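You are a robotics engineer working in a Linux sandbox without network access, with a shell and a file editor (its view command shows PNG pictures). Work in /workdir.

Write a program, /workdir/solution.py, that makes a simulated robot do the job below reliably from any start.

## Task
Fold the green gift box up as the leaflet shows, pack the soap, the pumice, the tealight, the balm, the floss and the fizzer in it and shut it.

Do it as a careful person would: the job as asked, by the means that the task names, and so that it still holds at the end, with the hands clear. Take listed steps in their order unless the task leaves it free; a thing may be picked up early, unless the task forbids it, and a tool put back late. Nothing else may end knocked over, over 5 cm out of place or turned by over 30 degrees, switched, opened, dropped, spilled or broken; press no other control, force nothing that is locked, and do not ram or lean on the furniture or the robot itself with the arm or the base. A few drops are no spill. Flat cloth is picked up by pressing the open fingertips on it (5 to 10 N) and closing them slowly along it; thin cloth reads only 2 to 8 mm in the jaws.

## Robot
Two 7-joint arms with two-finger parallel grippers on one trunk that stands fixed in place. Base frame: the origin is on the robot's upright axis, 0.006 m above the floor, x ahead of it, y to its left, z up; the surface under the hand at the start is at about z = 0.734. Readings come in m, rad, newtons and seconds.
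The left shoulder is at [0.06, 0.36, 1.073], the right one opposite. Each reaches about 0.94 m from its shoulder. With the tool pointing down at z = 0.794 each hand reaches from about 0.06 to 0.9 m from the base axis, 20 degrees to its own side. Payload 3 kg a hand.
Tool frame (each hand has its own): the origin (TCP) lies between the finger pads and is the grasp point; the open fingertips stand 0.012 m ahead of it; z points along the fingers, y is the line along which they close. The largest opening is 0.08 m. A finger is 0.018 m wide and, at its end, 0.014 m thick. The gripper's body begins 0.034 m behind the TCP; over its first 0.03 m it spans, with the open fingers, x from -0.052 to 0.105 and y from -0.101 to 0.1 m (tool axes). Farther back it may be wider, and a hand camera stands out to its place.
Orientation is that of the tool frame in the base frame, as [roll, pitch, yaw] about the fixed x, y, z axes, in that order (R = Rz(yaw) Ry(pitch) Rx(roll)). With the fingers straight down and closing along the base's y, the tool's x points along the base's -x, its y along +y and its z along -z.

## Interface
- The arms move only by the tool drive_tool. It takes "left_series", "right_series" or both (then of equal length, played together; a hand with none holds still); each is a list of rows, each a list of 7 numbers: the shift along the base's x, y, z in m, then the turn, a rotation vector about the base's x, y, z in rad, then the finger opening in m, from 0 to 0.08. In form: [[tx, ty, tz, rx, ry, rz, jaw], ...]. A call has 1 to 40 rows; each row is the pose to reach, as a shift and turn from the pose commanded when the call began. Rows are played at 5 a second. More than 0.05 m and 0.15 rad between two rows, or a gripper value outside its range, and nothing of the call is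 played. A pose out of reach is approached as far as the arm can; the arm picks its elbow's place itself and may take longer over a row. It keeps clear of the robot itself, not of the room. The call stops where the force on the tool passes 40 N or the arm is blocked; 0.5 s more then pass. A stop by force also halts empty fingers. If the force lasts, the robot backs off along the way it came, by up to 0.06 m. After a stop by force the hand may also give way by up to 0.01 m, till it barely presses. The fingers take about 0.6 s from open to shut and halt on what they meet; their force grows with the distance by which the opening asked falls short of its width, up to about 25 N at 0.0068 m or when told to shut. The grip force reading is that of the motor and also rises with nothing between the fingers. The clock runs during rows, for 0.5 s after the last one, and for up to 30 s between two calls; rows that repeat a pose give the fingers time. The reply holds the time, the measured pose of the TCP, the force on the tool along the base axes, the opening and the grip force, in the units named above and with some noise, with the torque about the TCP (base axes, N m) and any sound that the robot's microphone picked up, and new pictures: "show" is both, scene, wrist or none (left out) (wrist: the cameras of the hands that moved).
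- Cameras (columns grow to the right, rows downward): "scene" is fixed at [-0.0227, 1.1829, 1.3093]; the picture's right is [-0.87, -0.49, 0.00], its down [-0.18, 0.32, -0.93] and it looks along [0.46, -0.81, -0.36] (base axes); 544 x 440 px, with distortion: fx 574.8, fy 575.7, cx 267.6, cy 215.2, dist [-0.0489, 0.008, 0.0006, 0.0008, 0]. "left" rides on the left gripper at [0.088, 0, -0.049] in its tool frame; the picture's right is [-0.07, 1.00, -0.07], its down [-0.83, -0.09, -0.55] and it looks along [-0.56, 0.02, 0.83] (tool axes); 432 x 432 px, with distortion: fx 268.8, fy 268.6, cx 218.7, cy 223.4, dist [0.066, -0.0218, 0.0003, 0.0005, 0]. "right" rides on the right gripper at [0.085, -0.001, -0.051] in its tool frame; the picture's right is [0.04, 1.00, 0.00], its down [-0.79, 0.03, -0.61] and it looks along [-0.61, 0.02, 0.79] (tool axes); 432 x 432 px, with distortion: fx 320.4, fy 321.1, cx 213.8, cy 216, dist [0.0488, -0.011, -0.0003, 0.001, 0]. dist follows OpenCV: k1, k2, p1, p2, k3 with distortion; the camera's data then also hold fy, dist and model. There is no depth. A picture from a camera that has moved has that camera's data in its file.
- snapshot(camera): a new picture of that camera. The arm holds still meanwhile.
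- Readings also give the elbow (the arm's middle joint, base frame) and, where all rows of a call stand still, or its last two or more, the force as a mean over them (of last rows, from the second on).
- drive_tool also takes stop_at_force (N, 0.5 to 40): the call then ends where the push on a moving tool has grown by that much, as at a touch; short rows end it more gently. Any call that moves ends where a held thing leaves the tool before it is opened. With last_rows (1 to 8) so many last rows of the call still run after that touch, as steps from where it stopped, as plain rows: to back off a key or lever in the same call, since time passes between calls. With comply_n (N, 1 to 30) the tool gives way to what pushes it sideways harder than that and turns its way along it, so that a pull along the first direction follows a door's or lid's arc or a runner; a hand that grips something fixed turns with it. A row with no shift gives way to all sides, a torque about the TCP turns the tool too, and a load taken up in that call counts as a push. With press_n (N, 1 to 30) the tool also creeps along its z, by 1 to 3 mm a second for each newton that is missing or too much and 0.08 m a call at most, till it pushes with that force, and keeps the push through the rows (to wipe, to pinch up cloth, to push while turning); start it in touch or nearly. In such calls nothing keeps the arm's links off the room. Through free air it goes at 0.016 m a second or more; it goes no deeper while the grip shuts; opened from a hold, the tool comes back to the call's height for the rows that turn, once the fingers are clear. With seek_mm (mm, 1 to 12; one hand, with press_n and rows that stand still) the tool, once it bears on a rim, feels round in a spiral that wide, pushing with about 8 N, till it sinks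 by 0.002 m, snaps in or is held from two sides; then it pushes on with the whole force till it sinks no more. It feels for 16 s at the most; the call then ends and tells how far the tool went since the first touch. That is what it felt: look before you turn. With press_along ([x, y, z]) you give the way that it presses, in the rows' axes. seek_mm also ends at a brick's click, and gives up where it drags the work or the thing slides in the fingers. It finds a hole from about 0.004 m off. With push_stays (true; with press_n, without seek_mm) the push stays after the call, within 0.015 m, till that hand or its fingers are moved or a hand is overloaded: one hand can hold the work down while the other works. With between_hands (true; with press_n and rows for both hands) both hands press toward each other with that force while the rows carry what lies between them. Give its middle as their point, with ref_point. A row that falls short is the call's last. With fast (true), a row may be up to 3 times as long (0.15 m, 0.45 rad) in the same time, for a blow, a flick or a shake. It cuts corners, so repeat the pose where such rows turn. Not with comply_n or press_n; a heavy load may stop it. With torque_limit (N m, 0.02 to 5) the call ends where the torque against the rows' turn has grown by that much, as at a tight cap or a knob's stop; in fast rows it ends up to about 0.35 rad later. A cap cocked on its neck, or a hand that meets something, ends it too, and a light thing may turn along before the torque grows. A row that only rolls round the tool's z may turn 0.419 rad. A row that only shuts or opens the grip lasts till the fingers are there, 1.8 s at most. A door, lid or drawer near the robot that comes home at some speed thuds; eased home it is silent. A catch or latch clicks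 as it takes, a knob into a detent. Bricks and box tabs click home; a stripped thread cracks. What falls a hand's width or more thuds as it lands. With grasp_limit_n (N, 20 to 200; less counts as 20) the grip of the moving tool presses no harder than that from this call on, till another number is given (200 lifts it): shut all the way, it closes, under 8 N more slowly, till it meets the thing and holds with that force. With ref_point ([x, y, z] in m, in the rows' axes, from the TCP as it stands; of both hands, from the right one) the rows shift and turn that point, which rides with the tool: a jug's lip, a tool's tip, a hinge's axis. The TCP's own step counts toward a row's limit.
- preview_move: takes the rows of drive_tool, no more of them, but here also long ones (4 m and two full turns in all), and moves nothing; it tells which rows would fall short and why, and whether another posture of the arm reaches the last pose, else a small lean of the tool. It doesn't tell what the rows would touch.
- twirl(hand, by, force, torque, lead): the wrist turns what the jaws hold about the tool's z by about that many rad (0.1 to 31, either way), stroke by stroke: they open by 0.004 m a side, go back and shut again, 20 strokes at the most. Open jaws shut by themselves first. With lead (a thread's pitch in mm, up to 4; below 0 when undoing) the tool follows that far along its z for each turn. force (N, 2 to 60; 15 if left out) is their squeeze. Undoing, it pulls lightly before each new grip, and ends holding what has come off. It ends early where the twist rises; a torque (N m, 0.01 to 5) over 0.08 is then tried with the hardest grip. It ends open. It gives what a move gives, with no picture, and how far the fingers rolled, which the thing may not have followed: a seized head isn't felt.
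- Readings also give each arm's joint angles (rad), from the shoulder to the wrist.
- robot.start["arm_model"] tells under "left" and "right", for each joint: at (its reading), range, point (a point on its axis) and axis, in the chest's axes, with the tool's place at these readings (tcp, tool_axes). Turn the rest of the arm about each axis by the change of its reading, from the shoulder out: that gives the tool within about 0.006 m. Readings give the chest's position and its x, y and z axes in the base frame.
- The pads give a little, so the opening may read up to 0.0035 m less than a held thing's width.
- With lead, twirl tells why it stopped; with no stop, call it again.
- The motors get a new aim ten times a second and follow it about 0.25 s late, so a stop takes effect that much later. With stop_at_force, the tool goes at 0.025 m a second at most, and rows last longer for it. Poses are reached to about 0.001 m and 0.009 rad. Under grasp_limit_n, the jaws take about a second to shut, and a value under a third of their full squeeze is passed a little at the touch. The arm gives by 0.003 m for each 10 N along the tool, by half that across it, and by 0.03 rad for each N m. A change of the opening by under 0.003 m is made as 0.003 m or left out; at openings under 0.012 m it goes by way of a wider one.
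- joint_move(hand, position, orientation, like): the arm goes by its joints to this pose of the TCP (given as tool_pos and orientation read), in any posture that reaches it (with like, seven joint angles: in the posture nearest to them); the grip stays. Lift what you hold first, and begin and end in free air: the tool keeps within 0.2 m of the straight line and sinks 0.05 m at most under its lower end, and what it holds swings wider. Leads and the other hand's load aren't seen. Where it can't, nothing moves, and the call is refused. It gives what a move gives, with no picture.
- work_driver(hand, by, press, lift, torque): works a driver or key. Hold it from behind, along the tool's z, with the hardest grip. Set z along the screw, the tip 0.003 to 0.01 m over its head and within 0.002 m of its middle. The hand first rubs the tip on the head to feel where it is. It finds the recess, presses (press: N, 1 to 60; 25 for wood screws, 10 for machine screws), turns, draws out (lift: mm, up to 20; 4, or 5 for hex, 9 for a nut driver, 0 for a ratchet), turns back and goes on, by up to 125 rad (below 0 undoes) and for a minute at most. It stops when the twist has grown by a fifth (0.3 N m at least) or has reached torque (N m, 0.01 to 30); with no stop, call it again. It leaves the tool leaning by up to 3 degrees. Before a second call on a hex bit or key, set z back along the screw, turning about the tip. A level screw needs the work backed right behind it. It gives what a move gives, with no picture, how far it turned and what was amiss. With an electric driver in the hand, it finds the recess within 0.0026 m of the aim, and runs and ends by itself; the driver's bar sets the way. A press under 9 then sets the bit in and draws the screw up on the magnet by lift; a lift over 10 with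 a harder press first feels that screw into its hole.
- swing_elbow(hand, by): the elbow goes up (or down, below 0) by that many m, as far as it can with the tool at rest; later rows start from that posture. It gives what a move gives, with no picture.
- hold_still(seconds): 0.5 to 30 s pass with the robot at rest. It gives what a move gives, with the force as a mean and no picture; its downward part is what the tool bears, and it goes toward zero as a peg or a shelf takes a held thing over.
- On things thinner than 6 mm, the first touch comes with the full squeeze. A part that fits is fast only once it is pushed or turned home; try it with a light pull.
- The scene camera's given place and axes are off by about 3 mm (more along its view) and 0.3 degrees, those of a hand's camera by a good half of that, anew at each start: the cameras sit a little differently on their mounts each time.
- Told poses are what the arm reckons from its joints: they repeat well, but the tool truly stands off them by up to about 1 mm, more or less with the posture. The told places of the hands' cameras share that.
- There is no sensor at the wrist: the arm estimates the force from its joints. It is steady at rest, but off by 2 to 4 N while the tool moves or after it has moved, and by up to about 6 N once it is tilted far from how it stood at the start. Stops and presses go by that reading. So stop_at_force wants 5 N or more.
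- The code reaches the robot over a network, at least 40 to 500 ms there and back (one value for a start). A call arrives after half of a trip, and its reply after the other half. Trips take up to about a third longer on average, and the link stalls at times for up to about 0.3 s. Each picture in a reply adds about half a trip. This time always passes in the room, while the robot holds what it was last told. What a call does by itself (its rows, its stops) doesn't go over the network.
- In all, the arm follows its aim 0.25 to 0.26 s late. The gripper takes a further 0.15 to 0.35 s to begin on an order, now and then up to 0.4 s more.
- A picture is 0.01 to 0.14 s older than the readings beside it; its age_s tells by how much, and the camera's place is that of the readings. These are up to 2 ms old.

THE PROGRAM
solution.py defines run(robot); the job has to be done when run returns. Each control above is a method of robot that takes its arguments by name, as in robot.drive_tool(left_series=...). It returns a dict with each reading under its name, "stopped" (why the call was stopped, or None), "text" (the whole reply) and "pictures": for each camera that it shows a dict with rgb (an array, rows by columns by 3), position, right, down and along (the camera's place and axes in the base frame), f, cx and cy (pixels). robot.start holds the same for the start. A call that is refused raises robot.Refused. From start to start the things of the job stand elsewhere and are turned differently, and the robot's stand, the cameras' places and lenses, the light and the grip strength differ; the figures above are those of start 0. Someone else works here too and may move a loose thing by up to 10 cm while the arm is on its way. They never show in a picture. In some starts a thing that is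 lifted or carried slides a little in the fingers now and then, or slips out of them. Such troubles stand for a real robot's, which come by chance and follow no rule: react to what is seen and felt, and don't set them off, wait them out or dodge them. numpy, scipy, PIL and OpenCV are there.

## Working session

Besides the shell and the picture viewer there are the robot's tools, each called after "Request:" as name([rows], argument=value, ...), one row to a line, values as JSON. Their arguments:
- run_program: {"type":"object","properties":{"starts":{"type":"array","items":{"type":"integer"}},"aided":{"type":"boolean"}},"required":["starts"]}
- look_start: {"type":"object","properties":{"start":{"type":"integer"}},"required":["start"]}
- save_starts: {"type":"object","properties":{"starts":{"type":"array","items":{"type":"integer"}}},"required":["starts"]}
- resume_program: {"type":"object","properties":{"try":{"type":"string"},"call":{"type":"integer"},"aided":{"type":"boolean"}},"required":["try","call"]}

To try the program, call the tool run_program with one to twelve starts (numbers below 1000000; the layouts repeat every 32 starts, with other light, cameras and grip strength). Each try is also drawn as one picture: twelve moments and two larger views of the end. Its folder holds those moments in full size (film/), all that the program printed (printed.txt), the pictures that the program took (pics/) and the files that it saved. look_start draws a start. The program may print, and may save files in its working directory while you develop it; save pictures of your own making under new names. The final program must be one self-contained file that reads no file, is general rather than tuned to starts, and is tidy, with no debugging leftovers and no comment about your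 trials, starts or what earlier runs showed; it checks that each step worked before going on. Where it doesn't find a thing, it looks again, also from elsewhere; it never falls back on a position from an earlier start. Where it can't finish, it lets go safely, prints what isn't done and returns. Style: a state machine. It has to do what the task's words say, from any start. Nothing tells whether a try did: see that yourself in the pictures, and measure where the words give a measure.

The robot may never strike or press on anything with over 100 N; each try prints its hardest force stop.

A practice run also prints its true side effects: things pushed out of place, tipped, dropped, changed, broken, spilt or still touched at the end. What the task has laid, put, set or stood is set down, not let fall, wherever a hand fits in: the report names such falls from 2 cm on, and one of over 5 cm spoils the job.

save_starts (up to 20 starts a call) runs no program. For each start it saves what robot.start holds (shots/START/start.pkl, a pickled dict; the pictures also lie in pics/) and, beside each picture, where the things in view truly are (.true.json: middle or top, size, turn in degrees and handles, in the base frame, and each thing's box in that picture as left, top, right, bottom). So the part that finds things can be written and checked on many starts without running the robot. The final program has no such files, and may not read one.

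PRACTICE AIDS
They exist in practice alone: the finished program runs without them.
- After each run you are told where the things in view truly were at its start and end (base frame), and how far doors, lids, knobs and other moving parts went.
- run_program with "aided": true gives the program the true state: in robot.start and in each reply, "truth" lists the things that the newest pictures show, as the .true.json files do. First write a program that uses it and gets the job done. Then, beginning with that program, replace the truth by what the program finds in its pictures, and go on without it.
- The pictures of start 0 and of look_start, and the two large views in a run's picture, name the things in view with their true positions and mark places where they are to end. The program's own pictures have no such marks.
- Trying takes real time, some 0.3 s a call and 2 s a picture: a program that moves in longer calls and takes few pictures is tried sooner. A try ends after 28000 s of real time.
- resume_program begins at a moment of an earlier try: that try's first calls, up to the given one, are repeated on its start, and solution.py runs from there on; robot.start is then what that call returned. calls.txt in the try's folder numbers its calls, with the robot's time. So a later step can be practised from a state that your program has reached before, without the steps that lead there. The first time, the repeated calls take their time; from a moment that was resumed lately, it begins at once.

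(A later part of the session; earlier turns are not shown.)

View /tmp/m_scene0.png

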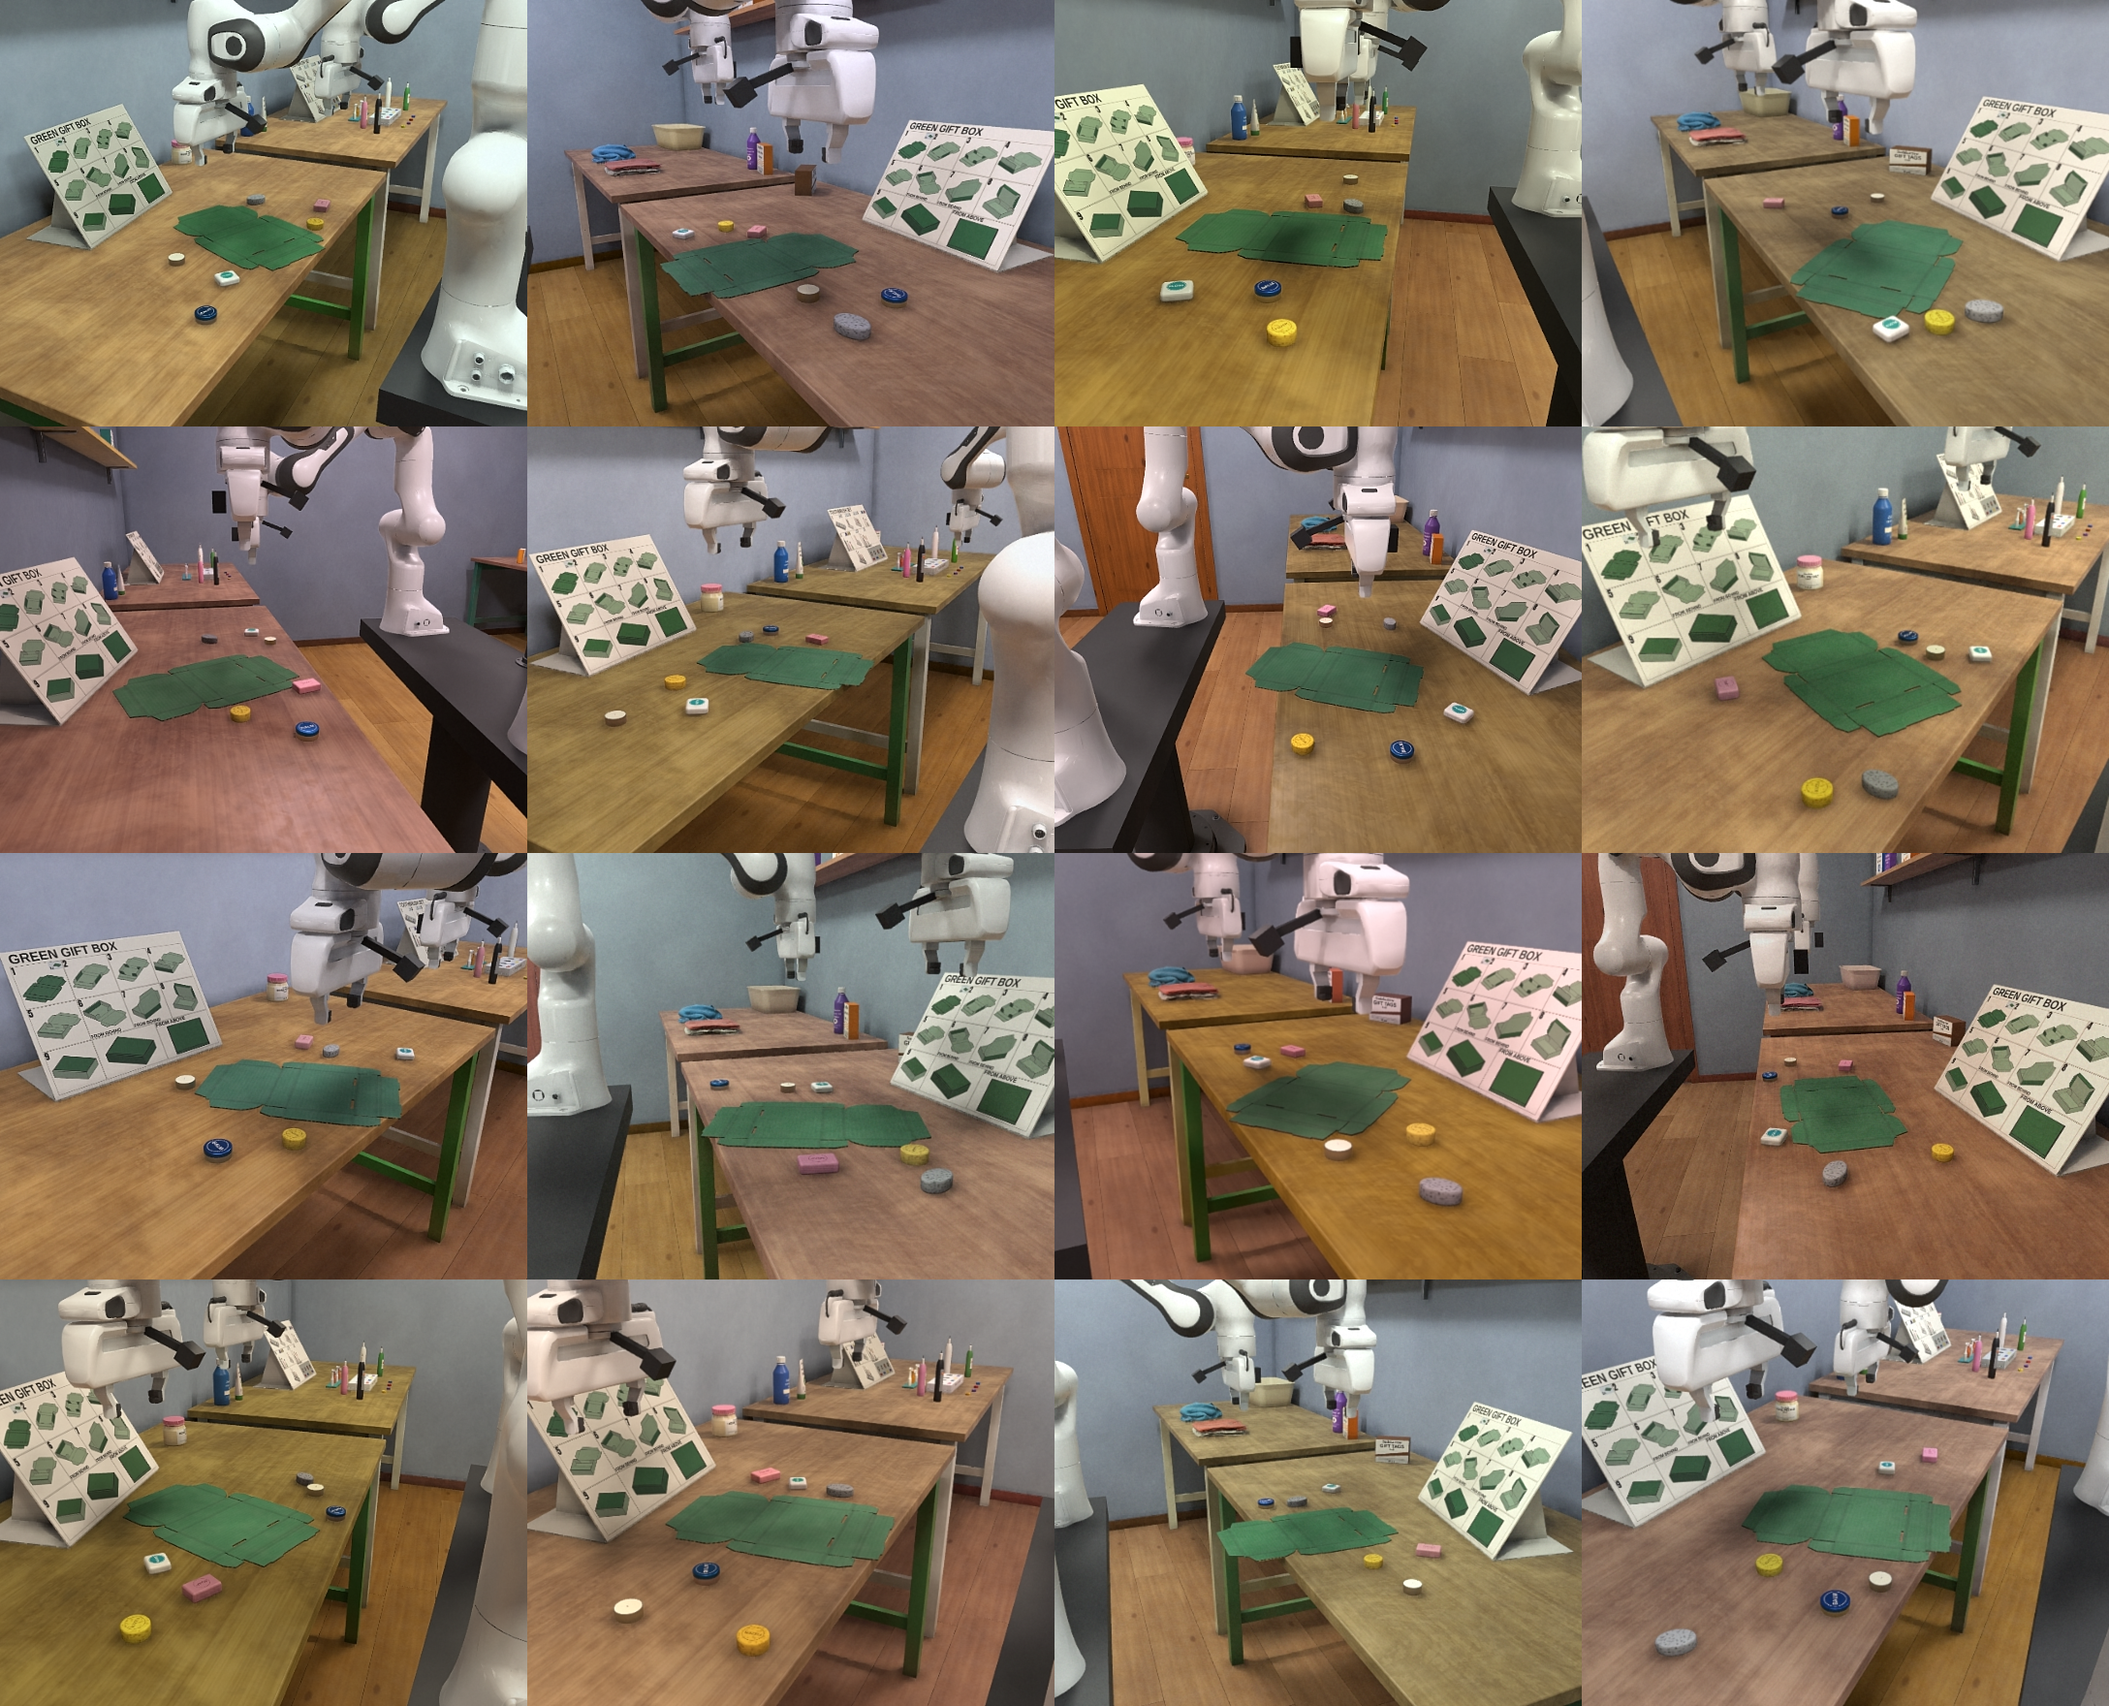

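View /tmp/m_scene1.png

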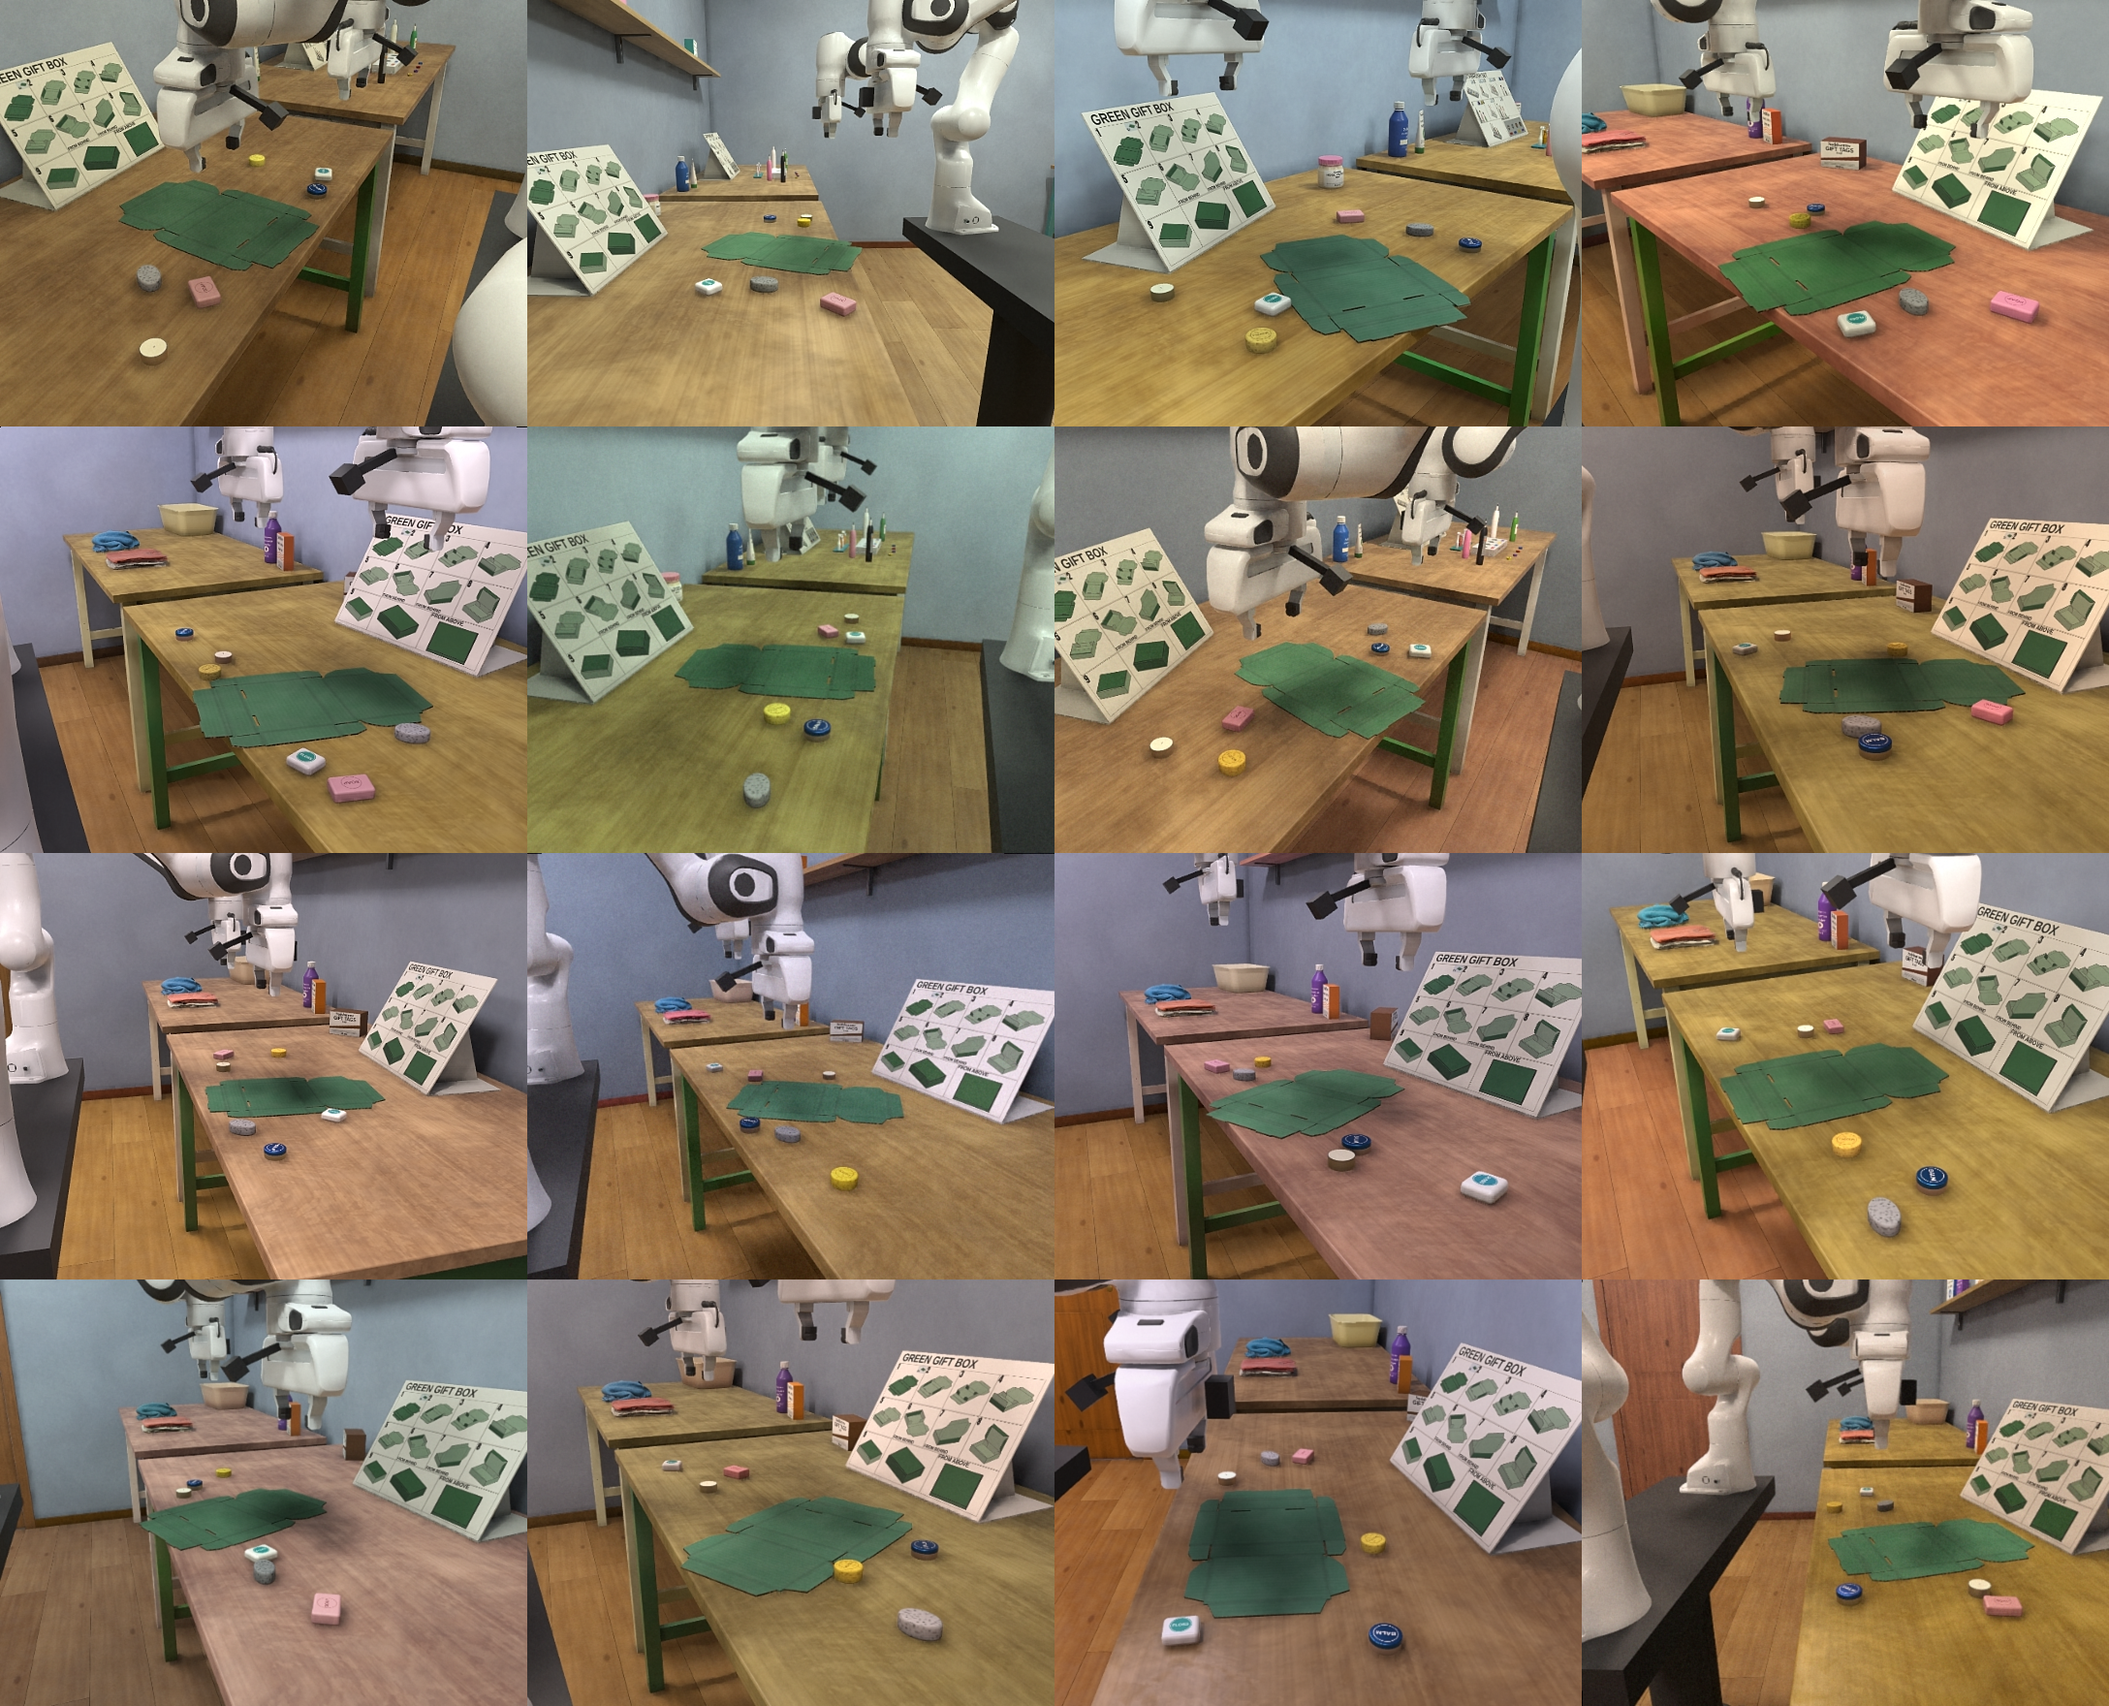

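View /tmp/m_left0.png

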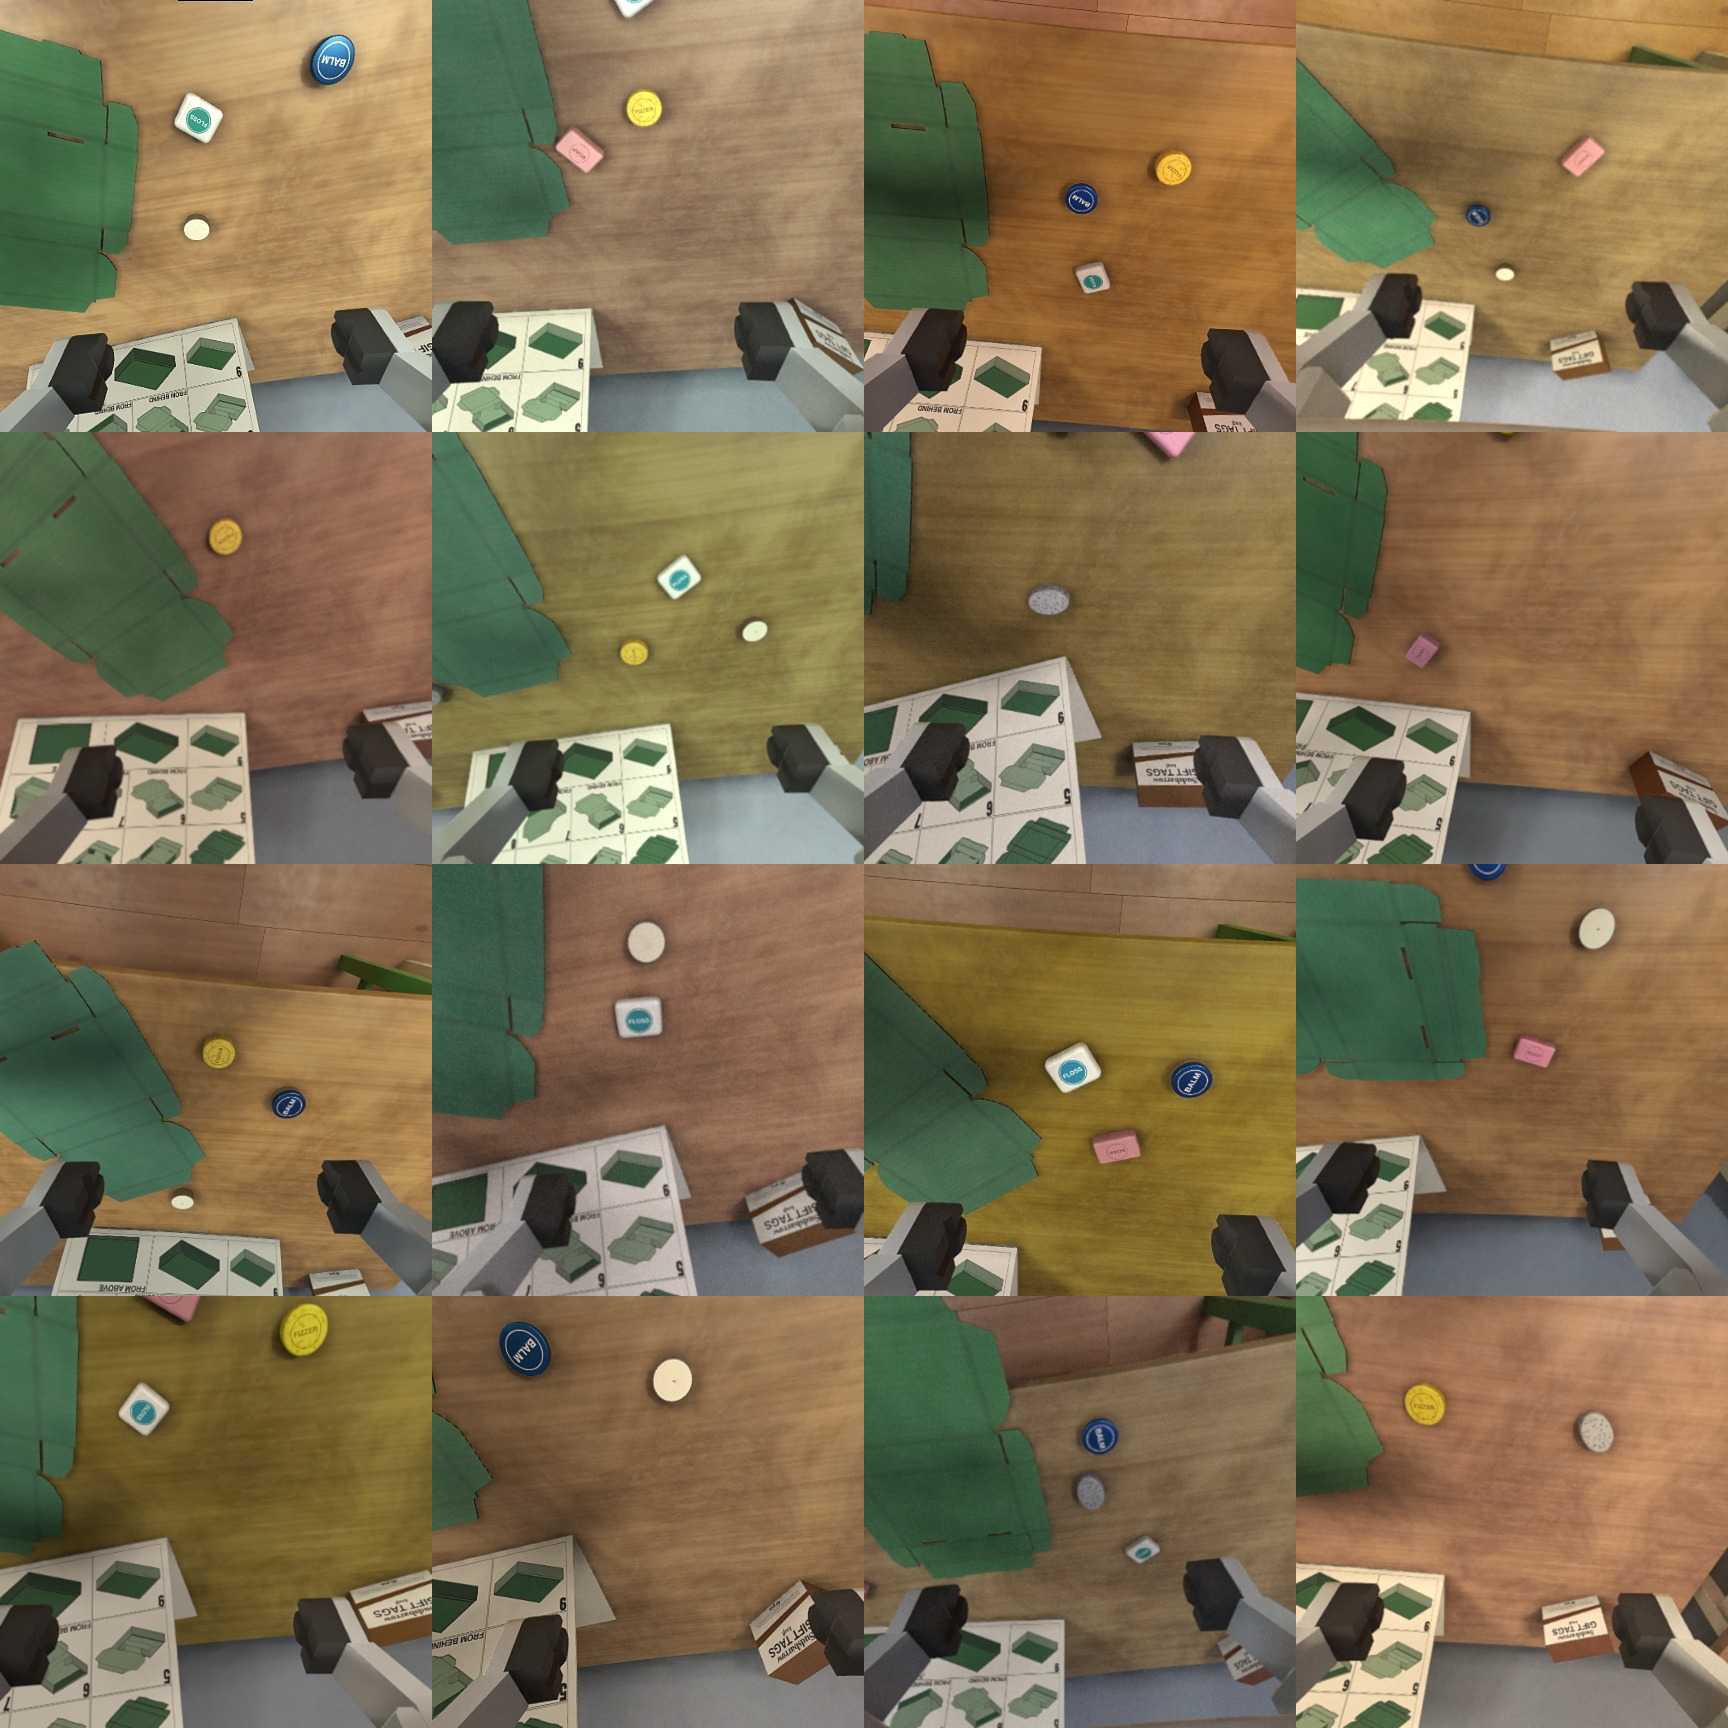

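```bash
cd /workdir; cat > /tmp/a.py <<'E'
import json,glob,pickle,numpy as np
def things(s):
    d={}
    for c in ['scene','left','right']:
        for t in json.load(open(f'shots/{s}/pics/000_{c}.true.json'))['things']:
            t.pop('box',None); d[t['name']]=t
    return d
acc={}
for s in range(32):
    d=things(s); b=d['green gift box']; c=np.array(b['centre']); y=np.radians(b['yaw'])
    R=np.array([[np.cos(y),np.sin(y),0],[-np.sin(y),np.cos(y),0],[0,0,1]])
    for n,t in d.items():
        if n.startswith('green gift box '):
            for k in ['centre','pivot','top']:
                if k in t: acc.setdefault((n,k),[]).append(R@(np.array(t[k])-c)*1000)
            if 'handles' in t:
                for i,h in enumerate(t['handles']): acc.setdefault((n,'h%d'%i),[]).append(R@(np.array(h)-c)*1000)
            if 'axis' in t: acc.setdefault((n,'axis'),[]).append(R@np.array(t['axis'])); acc.setdefault((n,'so'),[]).append(t['shut_open']+[t['now']])
for k in sorted(acc): print(k[0][15:],k[1],np.round(np.mean(acc[k],0),1),np.round(np.std(acc[k],0),1))
E
python3 /tmp/a.py; pip list 2>/dev/null | head -50; which gcc g++ cc clang
```

```text
back wall axis [1. 0. 0.] [0. 0. 0.]
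back wall centre [-0.1 83.4  0. ] [0.6 0.4 0. ]
back wall pivot [ 0.1 64.2  0. ] [0.6 0.4 0. ]
back wall so [90.  0.  0.] [0. 0. 0.]
front wall axis [-1. -0.  0.] [0. 0. 0.]
front wall centre [  0.1 -83.2   0. ] [0.6 0.4 0. ]
front wall pivot [  0.1 -64.1   0. ] [0.5 0.5 0. ]
front wall so [90.  0.  0.] [0. 0. 0.]
inner wall axis [-1. -0.  0.] [0. 0. 0.]
inner wall centre [-1.000e-01 -1.276e+02  0.000e+00] [0.7 0.4 0. ]
inner wall h0 [-1.000e-01 -1.381e+02  0.000e+00] [0.8 0.6 0. ]
inner wall pivot [  -0.  -108.9    0. ] [0.6 0.4 0. ]
inner wall so [90.  0.  0.] [0. 0. 0.]
inside top [0.  1.9 1.4] [0.4 0.4 0.5]
left back ear axis [ 1. -0.  0.] [0. 0. 0.]
left back ear centre [-110.3   82.7    0. ] [0.5 0.8 0. ]
left back ear h0 [-102.3   98.5    0. ] [0.7 0.7 0. ]
left back ear pivot [-111.2   61.     0. ] [0.5 0.6 0. ]
left back ear so [90.  0.  0.] [0. 0. 0.]
left front ear axis [-1. -0.  0.] [0. 0. 0.]
left front ear centre [-110.4  -84.1    0. ] [0.6 0.8 0. ]
left front ear h0 [-102.3 -101.7    0. ] [0.7 0.8 0. ]
left front ear pivot [-111.2  -60.8    0. ] [0.4 0.8 0. ]
left front ear so [90.  0.  0.] [0. 0. 0.]
left lid wing axis [0. 1. 0.] [0. 0. 0.]
left lid wing centre [-100.6  164.1    0. ] [0.9 0.7 0. ]
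left lid wing h0 [-108.5  172.3    0. ] [0.9 0.6 0. ]
left lid wing pivot [-86.6 161.6   0. ] [0.9 0.7 0. ]
left lid wing so [90.  0.  0.] [0. 0. 0.]
left side axis [-0.  1.  0.] [0. 0. 0.]
left side centre [-1.107e+02  1.000e-01  0.000e+00] [0.3 0.9 0. ]
left side pivot [-91.5   0.1   0. ] [0.3 0.7 0. ]
left side so [90.  0.  0.] [0. 0. 0.]
lid axis [1. 0. 0.] [0. 0. 0.]
lid centre [ -0.2 161.5   0. ] [1.  0.5 0. ]
lid pivot [ -0.2 102.1   0. ] [0.6 0.3 0. ]
lid so [90.  0.  0.] [0. 0. 0.]
lid flap axis [ 1. -0.  0.] [0. 0. 0.]
lid flap centre [  0.3 234.8   0. ] [1.1 0.5 0. ]
lid flap h0 [2.000e-01 2.422e+02 0.000e+00] [1.2 0.4 0. ]
lid flap pivot [1.000e-01 2.202e+02 0.000e+00] [1.4 0.4 0. ]
lid flap so [90.  0.  0.] [0. 0. 0.]
right back ear axis [1. 0. 0.] [0. 0. 0.]
right back ear centre [110.2  82.5   0. ] [0.7 0.8 0. ]
right back ear h0 [106.2  98.2   0. ] [0.8 0.6 0. ]
right back ear pivot [111.2  60.7   0. ] [0.6 0.8 0. ]
right back ear so [90.  0.  0.] [0. 0. 0.]
right front ear axis [-1. -0.  0.] [0. 0. 0.]
right front ear centre [110.5 -84.    0. ] [0.6 0.8 0. ]
right front ear h0 [ 106.2 -101.6    0. ] [0.7 0.7 0. ]
right front ear pivot [111.2 -60.5   0. ] [0.5 0.7 0. ]
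right front ear so [90.  0.  0.] [0. 0. 0.]
right lid wing axis [ 0. -1.  0.] [0. 0. 0.]
right lid wing centre [100.8 163.9   0. ] [1.2 0.7 0. ]
right lid wing h0 [108.8 172.1   0. ] [1.  0.7 0. ]
right lid wing pivot [ 86.7 161.5   0. ] [1.2 0.5 0. ]
right lid wing so [90.  0.  0.] [0. 0. 0.]
right side axis [ 0. -1.  0.] [0. 0. 0.]
right side centre [1.107e+02 1.000e-01 0.000e+00] [0.4 0.7 0. ]
right side pivot [91.5  0.2  0. ] [0.4 0.6 0. ]
right side so [90.  0.  0.] [0. 0. 0.]
wall top axis [-1.  0.  0.] [0. 0. 0.]
wall top centre [  -0.  -105.7    0. ] [0.7 0.4 0. ]
wall top pivot [  -0.  -101.9    0. ] [0.7 0.4 0. ]
wall top so [90.  0.  0.] [0. 0. 0.]which: no gcc in (/usr/local/sbin:/usr/local/bin:/usr/sbin:/usr/bin:/sbin:/bin)
which: no g++ in (/usr/local/sbin:/usr/local/bin:/usr/sbin:/usr/bin:/sbin:/bin)
which: no cc in (/usr/local/sbin:/usr/local/bin:/usr/sbin:/usr/bin:/sbin:/bin)
which: no clang in (/usr/local/sbin:/usr/local/bin:/usr/sbin:/usr/bin:/sbin:/bin)
```

```bash
mkdir -p /workdir/dev; cd /workdir; python3 -c "
import importlib
for m in ['mujoco','matplotlib','numba','sklearn','skimage','torch','shapely','trimesh','pyflakes']:
    try: importlib.import_module(m); print(m,'yes')
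    except Exception as e: print(m,'no')
"; python3 --version
cat > solution.py <<'E'
import numpy as np, time, os, pickle
from scipy.spatial.transform import Rotation as Rot
def run(robot):
    print(os.getcwd(), os.listdir('.'), os.path.exists('/workdir/dev'))
    s=robot.start
    print([k for k in s]); print(s.get('truth'))
    P={h:np.array(s[h+'_tool_pos']) for h in ['left','right']}
    R={h:Rot.from_euler('xyz',s[h+'_orientation']).as_matrix() for h in P}
    cam={}
    for h in P:
        p=s['pictures'][h]
        cam[h]=(R[h].T@(p['position']-P[h]),R[h].T@np.c_[p['right'],p['down'],p['along']])
    def go(h,p,r,jaw=0.08,show='wrist'):
        d=p-P[h]; rv=Rot.from_matrix(r@R[h].T).as_rotvec()
        n=int(max(np.linalg.norm(d)/0.03,np.linalg.norm(rv)/0.12))+1
        rows=[list(d*i/n)+list(rv*i/n)+[jaw] for i in range(1,n+1)]
        rows+=[rows[-1]]*2
        o=robot.drive_tool(**{h+'_series':rows},show=show)
        P[h]=p;R[h]=r
        print(o['text']); 
        return o
    def look(h,c,t,down):
        c=np.array(c);a=np.array(t)-c;a/=np.linalg.norm(a);r=np.cross(down,a);r/=np.linalg.norm(r);d=np.cross(a,r)
        Rt=np.c_[r,d,a]@cam[h][1].T
        return go(h,c-Rt@cam[h][0],Rt)
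    go('left',np.array([0.5,0.45,1.05]),R['left'],show='none')
    look('right',[0.66,0.075,1.08],[0.66,0.075,0.73],[1,0,0])
    look('right',[0.55,0.11,0.96],[0.55,0.11,0.73],[0.95,-0.32,0])
    look('right',[0.76,0.04,0.96],[0.76,0.04,0.73],[0.95,-0.32,0])
    look('right',[0.74,0.12,1.02],[1.0,0.1,0.85],[1,0,0])
    look('right',[0.83,0.17,1.02],[1.03,0.17,0.89],[1,0,0])
    o=look('right',[0.82,0.03,1.02],[1.01,0.03,0.89],[1,0,0])
    print(o.get('truth'))
E
```

```text
mujoco yes
matplotlib no
numba no
sklearn no
skimage no
torch no
shapely no
trimesh no
pyflakes no
Python 3.13.15
```

Request:
run_program(starts=[0], aided=true)

```text
start 0: the program ran to its end; ended at 19 s after 7 calls; force stops 0; side effects: none; picture: runs/003_start0/film.png
truly, at the start (base frame, m): green gift box middle [0.605, 0.095, 0.735], turned -109.0 degrees; soap middle [0.555, -0.177, 0.743], turned 102.0 degrees; green gift box inside top [0.607, 0.094, 0.736], turned -109.0 degrees; pumice middle [0.74, -0.125, 0.743], turned -120.0 degrees; tealight middle [0.703, 0.296, 0.741], turned -69.0 degrees; balm middle [0.511, 0.454, 0.742], turned -104.0 degrees; floss middle [0.556, 0.314, 0.742], turned -124.0 degrees; fizzer middle [0.517, -0.046, 0.743], turned -58.0 degrees; green gift box left front ear middle [0.561, 0.226, 0.735], turned to 0.0 degrees (shut 90.0, open 0.0); green gift box left side middle [0.641, 0.2, 0.735], turned to 0.0 degrees (shut 90.0, open 0.0); green gift box right front ear middle [0.49, 0.017, 0.735], turned to 0.0 degrees (shut 90.0, open 0.0); green gift box right side middle [0.57, -0.01, 0.735], turned to 0.0 degrees (shut 90.0, open 0.0); green gift box wall top middle [0.505, 0.128, 0.735], turned to -0.0 degrees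 (shut 90.0, open 0.0); green gift box front wall middle [0.527, 0.121, 0.735], turned to -0.0 degrees (shut 90.0, open 0.0); green gift box inner wall middle [0.485, 0.136, 0.735], turned to 0.0 degrees (shut 90.0, open 0.0); green gift box left back ear middle [0.719, 0.173, 0.735], turned to 0.0 degrees (shut 90.0, open 0.0)
truly, at the end (base frame, m): green gift box middle [0.605, 0.095, 0.735], turned -109.0 degrees; soap middle [0.555, -0.177, 0.743], turned 102.0 degrees; green gift box inside top [0.607, 0.094, 0.736], turned -109.0 degrees; pumice middle [0.74, -0.125, 0.743], turned -120.0 degrees; tealight middle [0.703, 0.296, 0.741], turned -69.0 degrees; balm middle [0.511, 0.454, 0.742], turned -104.0 degrees; floss middle [0.556, 0.314, 0.742], turned -124.0 degrees; fizzer middle [0.517, -0.046, 0.743], turned -58.0 degrees; green gift box right lid wing middle [0.728, -0.053, 0.735], turned to 0.0 degrees (shut 90.0, open 0.0); green gift box lid flap middle [0.828, 0.02, 0.735], turned to 0.0 degrees (shut 90.0, open 0.0); green gift box lid middle [0.758, 0.043, 0.735], turned to -0.0 degrees (shut 90.0, open 0.0); green gift box back wall middle [0.684, 0.068, 0.735], turned to -0.0 degrees (shut 90.0, open 0.0); green gift box right back ear middle [0.648, -0.036, 0.735], turned to 0.0 degrees (shut 90.0, open 0.0); green gift box left lid wing middle [0.793, 0.138, 0.735], turned to 0.0 degrees (shut 90.0, open 0.0); green gift box left back ear middle [0.719, 0.173, 0.735], turned to 0.0 degrees (shut 90.0, open 0.0); green gift box right side middle [0.57, -0.01, 0.735], turned to 0.0 degrees (shut 90.0, open 0.0)
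truly, parts that move: green gift box left front ear turns from 90 (shut) to 0 (open) degrees: 0 at the start, 0 to 0 on the way, 0 at the end; green gift box left side turns from 90 (shut) to 0 (open) degrees: 0 at the start, 0 to 0 on the way, 0 at the end; green gift box right front ear turns from 90 (shut) to 0 (open) degrees: 0 at the start, 0 to 0 on the way, 0 at the end; green gift box right side turns from 90 (shut) to 0 (open) degrees: 0 at the start, 0 to 0 on the way, 0 at the end; green gift box wall top turns from 90 (shut) to 0 (open) degrees: -0 at the start, -0 to -0 on the way, -0 at the end; green gift box front wall turns from 90 (shut) to 0 (open) degrees: -0 at the start, -0 to -0 on the way, -0 at the end; green gift box inner wall turns from 90 (shut) to 0 (open) degrees: 0 at the start, 0 to 0 on the way, 0 at the end; green gift box left back ear turns from 90 (shut) to 0 (open) degrees: 0 at the start, 0 to 0 on the way, 0 at the end
, {'name': 'green gift box inside', 'top': [0.607, 0.094, 0.736], 'size': [0.156, 0.091], 'yaw': -109.0}, {'name': 'pumice', 'centre': [0.74, -0.125, 0.743], 'size': [0.057, 0.037, 0.019], 'yaw': -120.0, 'tilt': 0, 'foot_top_z': [0.733, 0.753]}, {'name': 'tealight', 'centre': [0.703, 0.296, 0.741], 'size': [0.038, 0.038, 0.015], 'yaw': -69.0, 'tilt': 0, 'foot_top_z': [0.733, 0.749]}, {'name': 'balm', 'centre': [0.511, 0.454, 0.742], 'size': [0.042, 0.042, 0.018], 'yaw': -104.0, 'tilt': 0, 'foot_top_z': [0.733, 0.751]}, {'name': 'floss', 'centre': [0.556, 0.314, 0.742], 'size': [0.045, 0.039, 0.017], 'yaw': -124.0, 'tilt': 0, 'foot_top_z': [0.733, 0.75]}, {'name': 'fizzer', 'centre': [0.517, -0.046, 0.743], 'size': [0.044, 0.044, 0.018], 'yaw': -58.0, 'tilt': 0, 'foot_top_z': [0.733, 0.752]}, {'name': 'green gift box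 right lid wing', 'centre': [0.728, -0.053, 0.735], 'handles': [[0.733, -0.064, 0.735]], 'moves': 'turns', 'axis': [-0.95, 0.32, 0.0], 'pivot': [0.731, -0.039, 0.735], 'now': 0.0, 'shut_open': [90.0, 0.0]}, {'name': 'green gift box lid flap', 'centre': [0.828, 0.02, 0.735], 'handles': [[0.835, 0.017, 0.735]], 'moves': 'turns', 'axis': [-0.32, -0.95, 0.0], 'pivot': [0.814, 0.024, 0.735], 'now': 0.0, 'shut_open': [90.0, 0.0]}, {'name': 'green gift box lid', 'centre': [0.758, 0.043, 0.735], 'moves': 'turns', 'axis': [-0.32, -0.95, 0.0], 'pivot': [0.702, 0.062, 0.735], 'now': -0.0, 'shut_open': [90.0, 0.0]}, {'name': 'green gift box back wall', 'centre': [0.684, 0.068, 0.735], 'moves': 'turns', 'axis': [-0.32, -0.95, 0.0], 'pivot': [0.666, 0.074, 0.735], 'now': -0.0, 'shut_open': [90.0, 0.0]}, {'name': 'green gift box right back ear', 'centre': [0.648, -0.036, 0.735], 'handles': [[0.665, -0.037, 0.735]], 'moves': 'turns', 'axis': [-0.32, -0.95, 0.0], 'pivot': [0.627, -0.03, 0.735], 'now': 0.0, 'shut_open': [90.0, 0.0]}, {'name': 'green gift box left lid wing', 'centre': [0.793, 0.138, 0.735], 'handles': [[0.803, 0.143, 0.735]], 'moves': 'turns', 'axis': [0.95, -0.32, 0.0], 'pivot': [0.786, 0.126, 0.735], 'now': 0.0, 'shut_open': [90.0, 0.0]}, {'name': 'green gift box left back ear', 'centre': [0.719, 0.173, 0.735], 'handles': [[0.731, 0.16, 0.735]], 'moves': 'turns', 'axis': [-0.32, -0.95, 0.0], 'pivot': [0.699, 0.181, 0.735], 'now': 0.0, 'shut_open': [90.0, 0.0]}, {'name': 'green gift box right side', 'centre': [0.57, -0.01, 0.735], 'moves': 'turns', 'axis': [-0.95, 0.32, 0.0], 'pivot': [0.576, 0.008, 0.735], 'now': 0.0, 'shut_open': [90.0, 0.0]}]
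```

```bash
cd /workdir/runs/003_start0; ls -R . | head -60; head -c 1200 printed.txt; cat calls.txt | cut -c1-200; python3 -c "
import mujoco; print(mujoco.__version__)
import glob,numpy as np,cv2
f=sorted(glob.glob('pics/*right.png'))
print(f)
ims=[cv2.resize(cv2.imread(x)[::-1,::-1],None,fx=1.7,fy=1.7,interpolation=cv2.INTER_CUBIC) for x in f[-6:]]
cv2.imwrite('/tmp/m.png',np.vstack([np.hstack(ims[:3]),np.hstack(ims[3:])]))
"
```

```text
.:
calls.txt
film
film.png
pics
printed.txt
solution.py

./film:
00_0s.png
01_0s.png
02_5s.png
03_5s.png
04_5s.png
05_11s.png
06_11s.png
07_16s.png
08_16s.png
09_16s.png
10_19s.png
11_19s.png

./pics:
000_left.json
000_left.png
000_right.json
000_right.png
000_scene.json
000_scene.png
002_right.json
002_right.png
004_right.json
004_right.png
005_right.json
005_right.png
007_right.json
007_right.png
008_right.json
008_right.png
010_right.json
010_right.png
/workdir/runs/003_start0 ['.link', 'solution.py', 'printed.txt', 'pics'] True
['stopped', 'text', 'time', 'left_tool_pos', 'left_orientation', 'left_wrist_force', 'left_ft_torque', 'left_width', 'left_finger_force', 'left_joint angles', 'left_elbow', 'right_tool_pos', 'right_orientation', 'right_wrist_force', 'right_ft_torque', 'right_width', 'right_finger_force', 'right_joint angles', 'right_elbow', 'chest position', 'chest axes', 'truth', 'pictures', 'arm_model']
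[{'name': 'green gift box', 'centre': [0.605, 0.095, 0.735], 'size': [0.183, 0.128, 0.003], 'yaw': -109.0, 'tilt': 0, 'foot_top_z': [0.733, 0.736]}, {'name': 'soap', 'centre': [0.555, -0.177, 0.743], 'size': [0.057, 0.038, 0.019], 'yaw': 102.0, 'tilt': 0, 'foot_top_z': [0.733, 0.752]}, {'name': 'green gift box inside', 'top': [0.607, 0.094, 0.736], 'size': [0.156, 0.091], 'yaw': -109.0}, {'name': 'pumice', 'centre': [0.74, -0.125, 0.743], 'size': [0.057, 0.037, 0.019], 'yaw': -120.0, 'tilt': 0, 'foot_top_z': [0.733, 0.753]}, {'name': 'tealight', 'centre': [0.703, 0.296, 0.741], 'size': [0.038, 0.038, 0.015], 'yaw': -69.0, 'tilt': 0, 'foot_top_z': [0.733, 0.749]}, {'name': 'balm', 'centre': [0.511, 0.454, 0.742], 'size': 1 2.4 s drive_tool
2 5.0 s drive_tool
3 7.9 s drive_tool
4 10.6 s drive_tool
5 13.9 s drive_tool
6 15.8 s drive_tool
7 18.7 s drive_tool
3.10.0
['pics/000_right.png', 'pics/002_right.png', 'pics/004_right.png', 'pics/005_right.png', 'pics/007_right.png', 'pics/008_right.png', 'pics/010_right.png']
```

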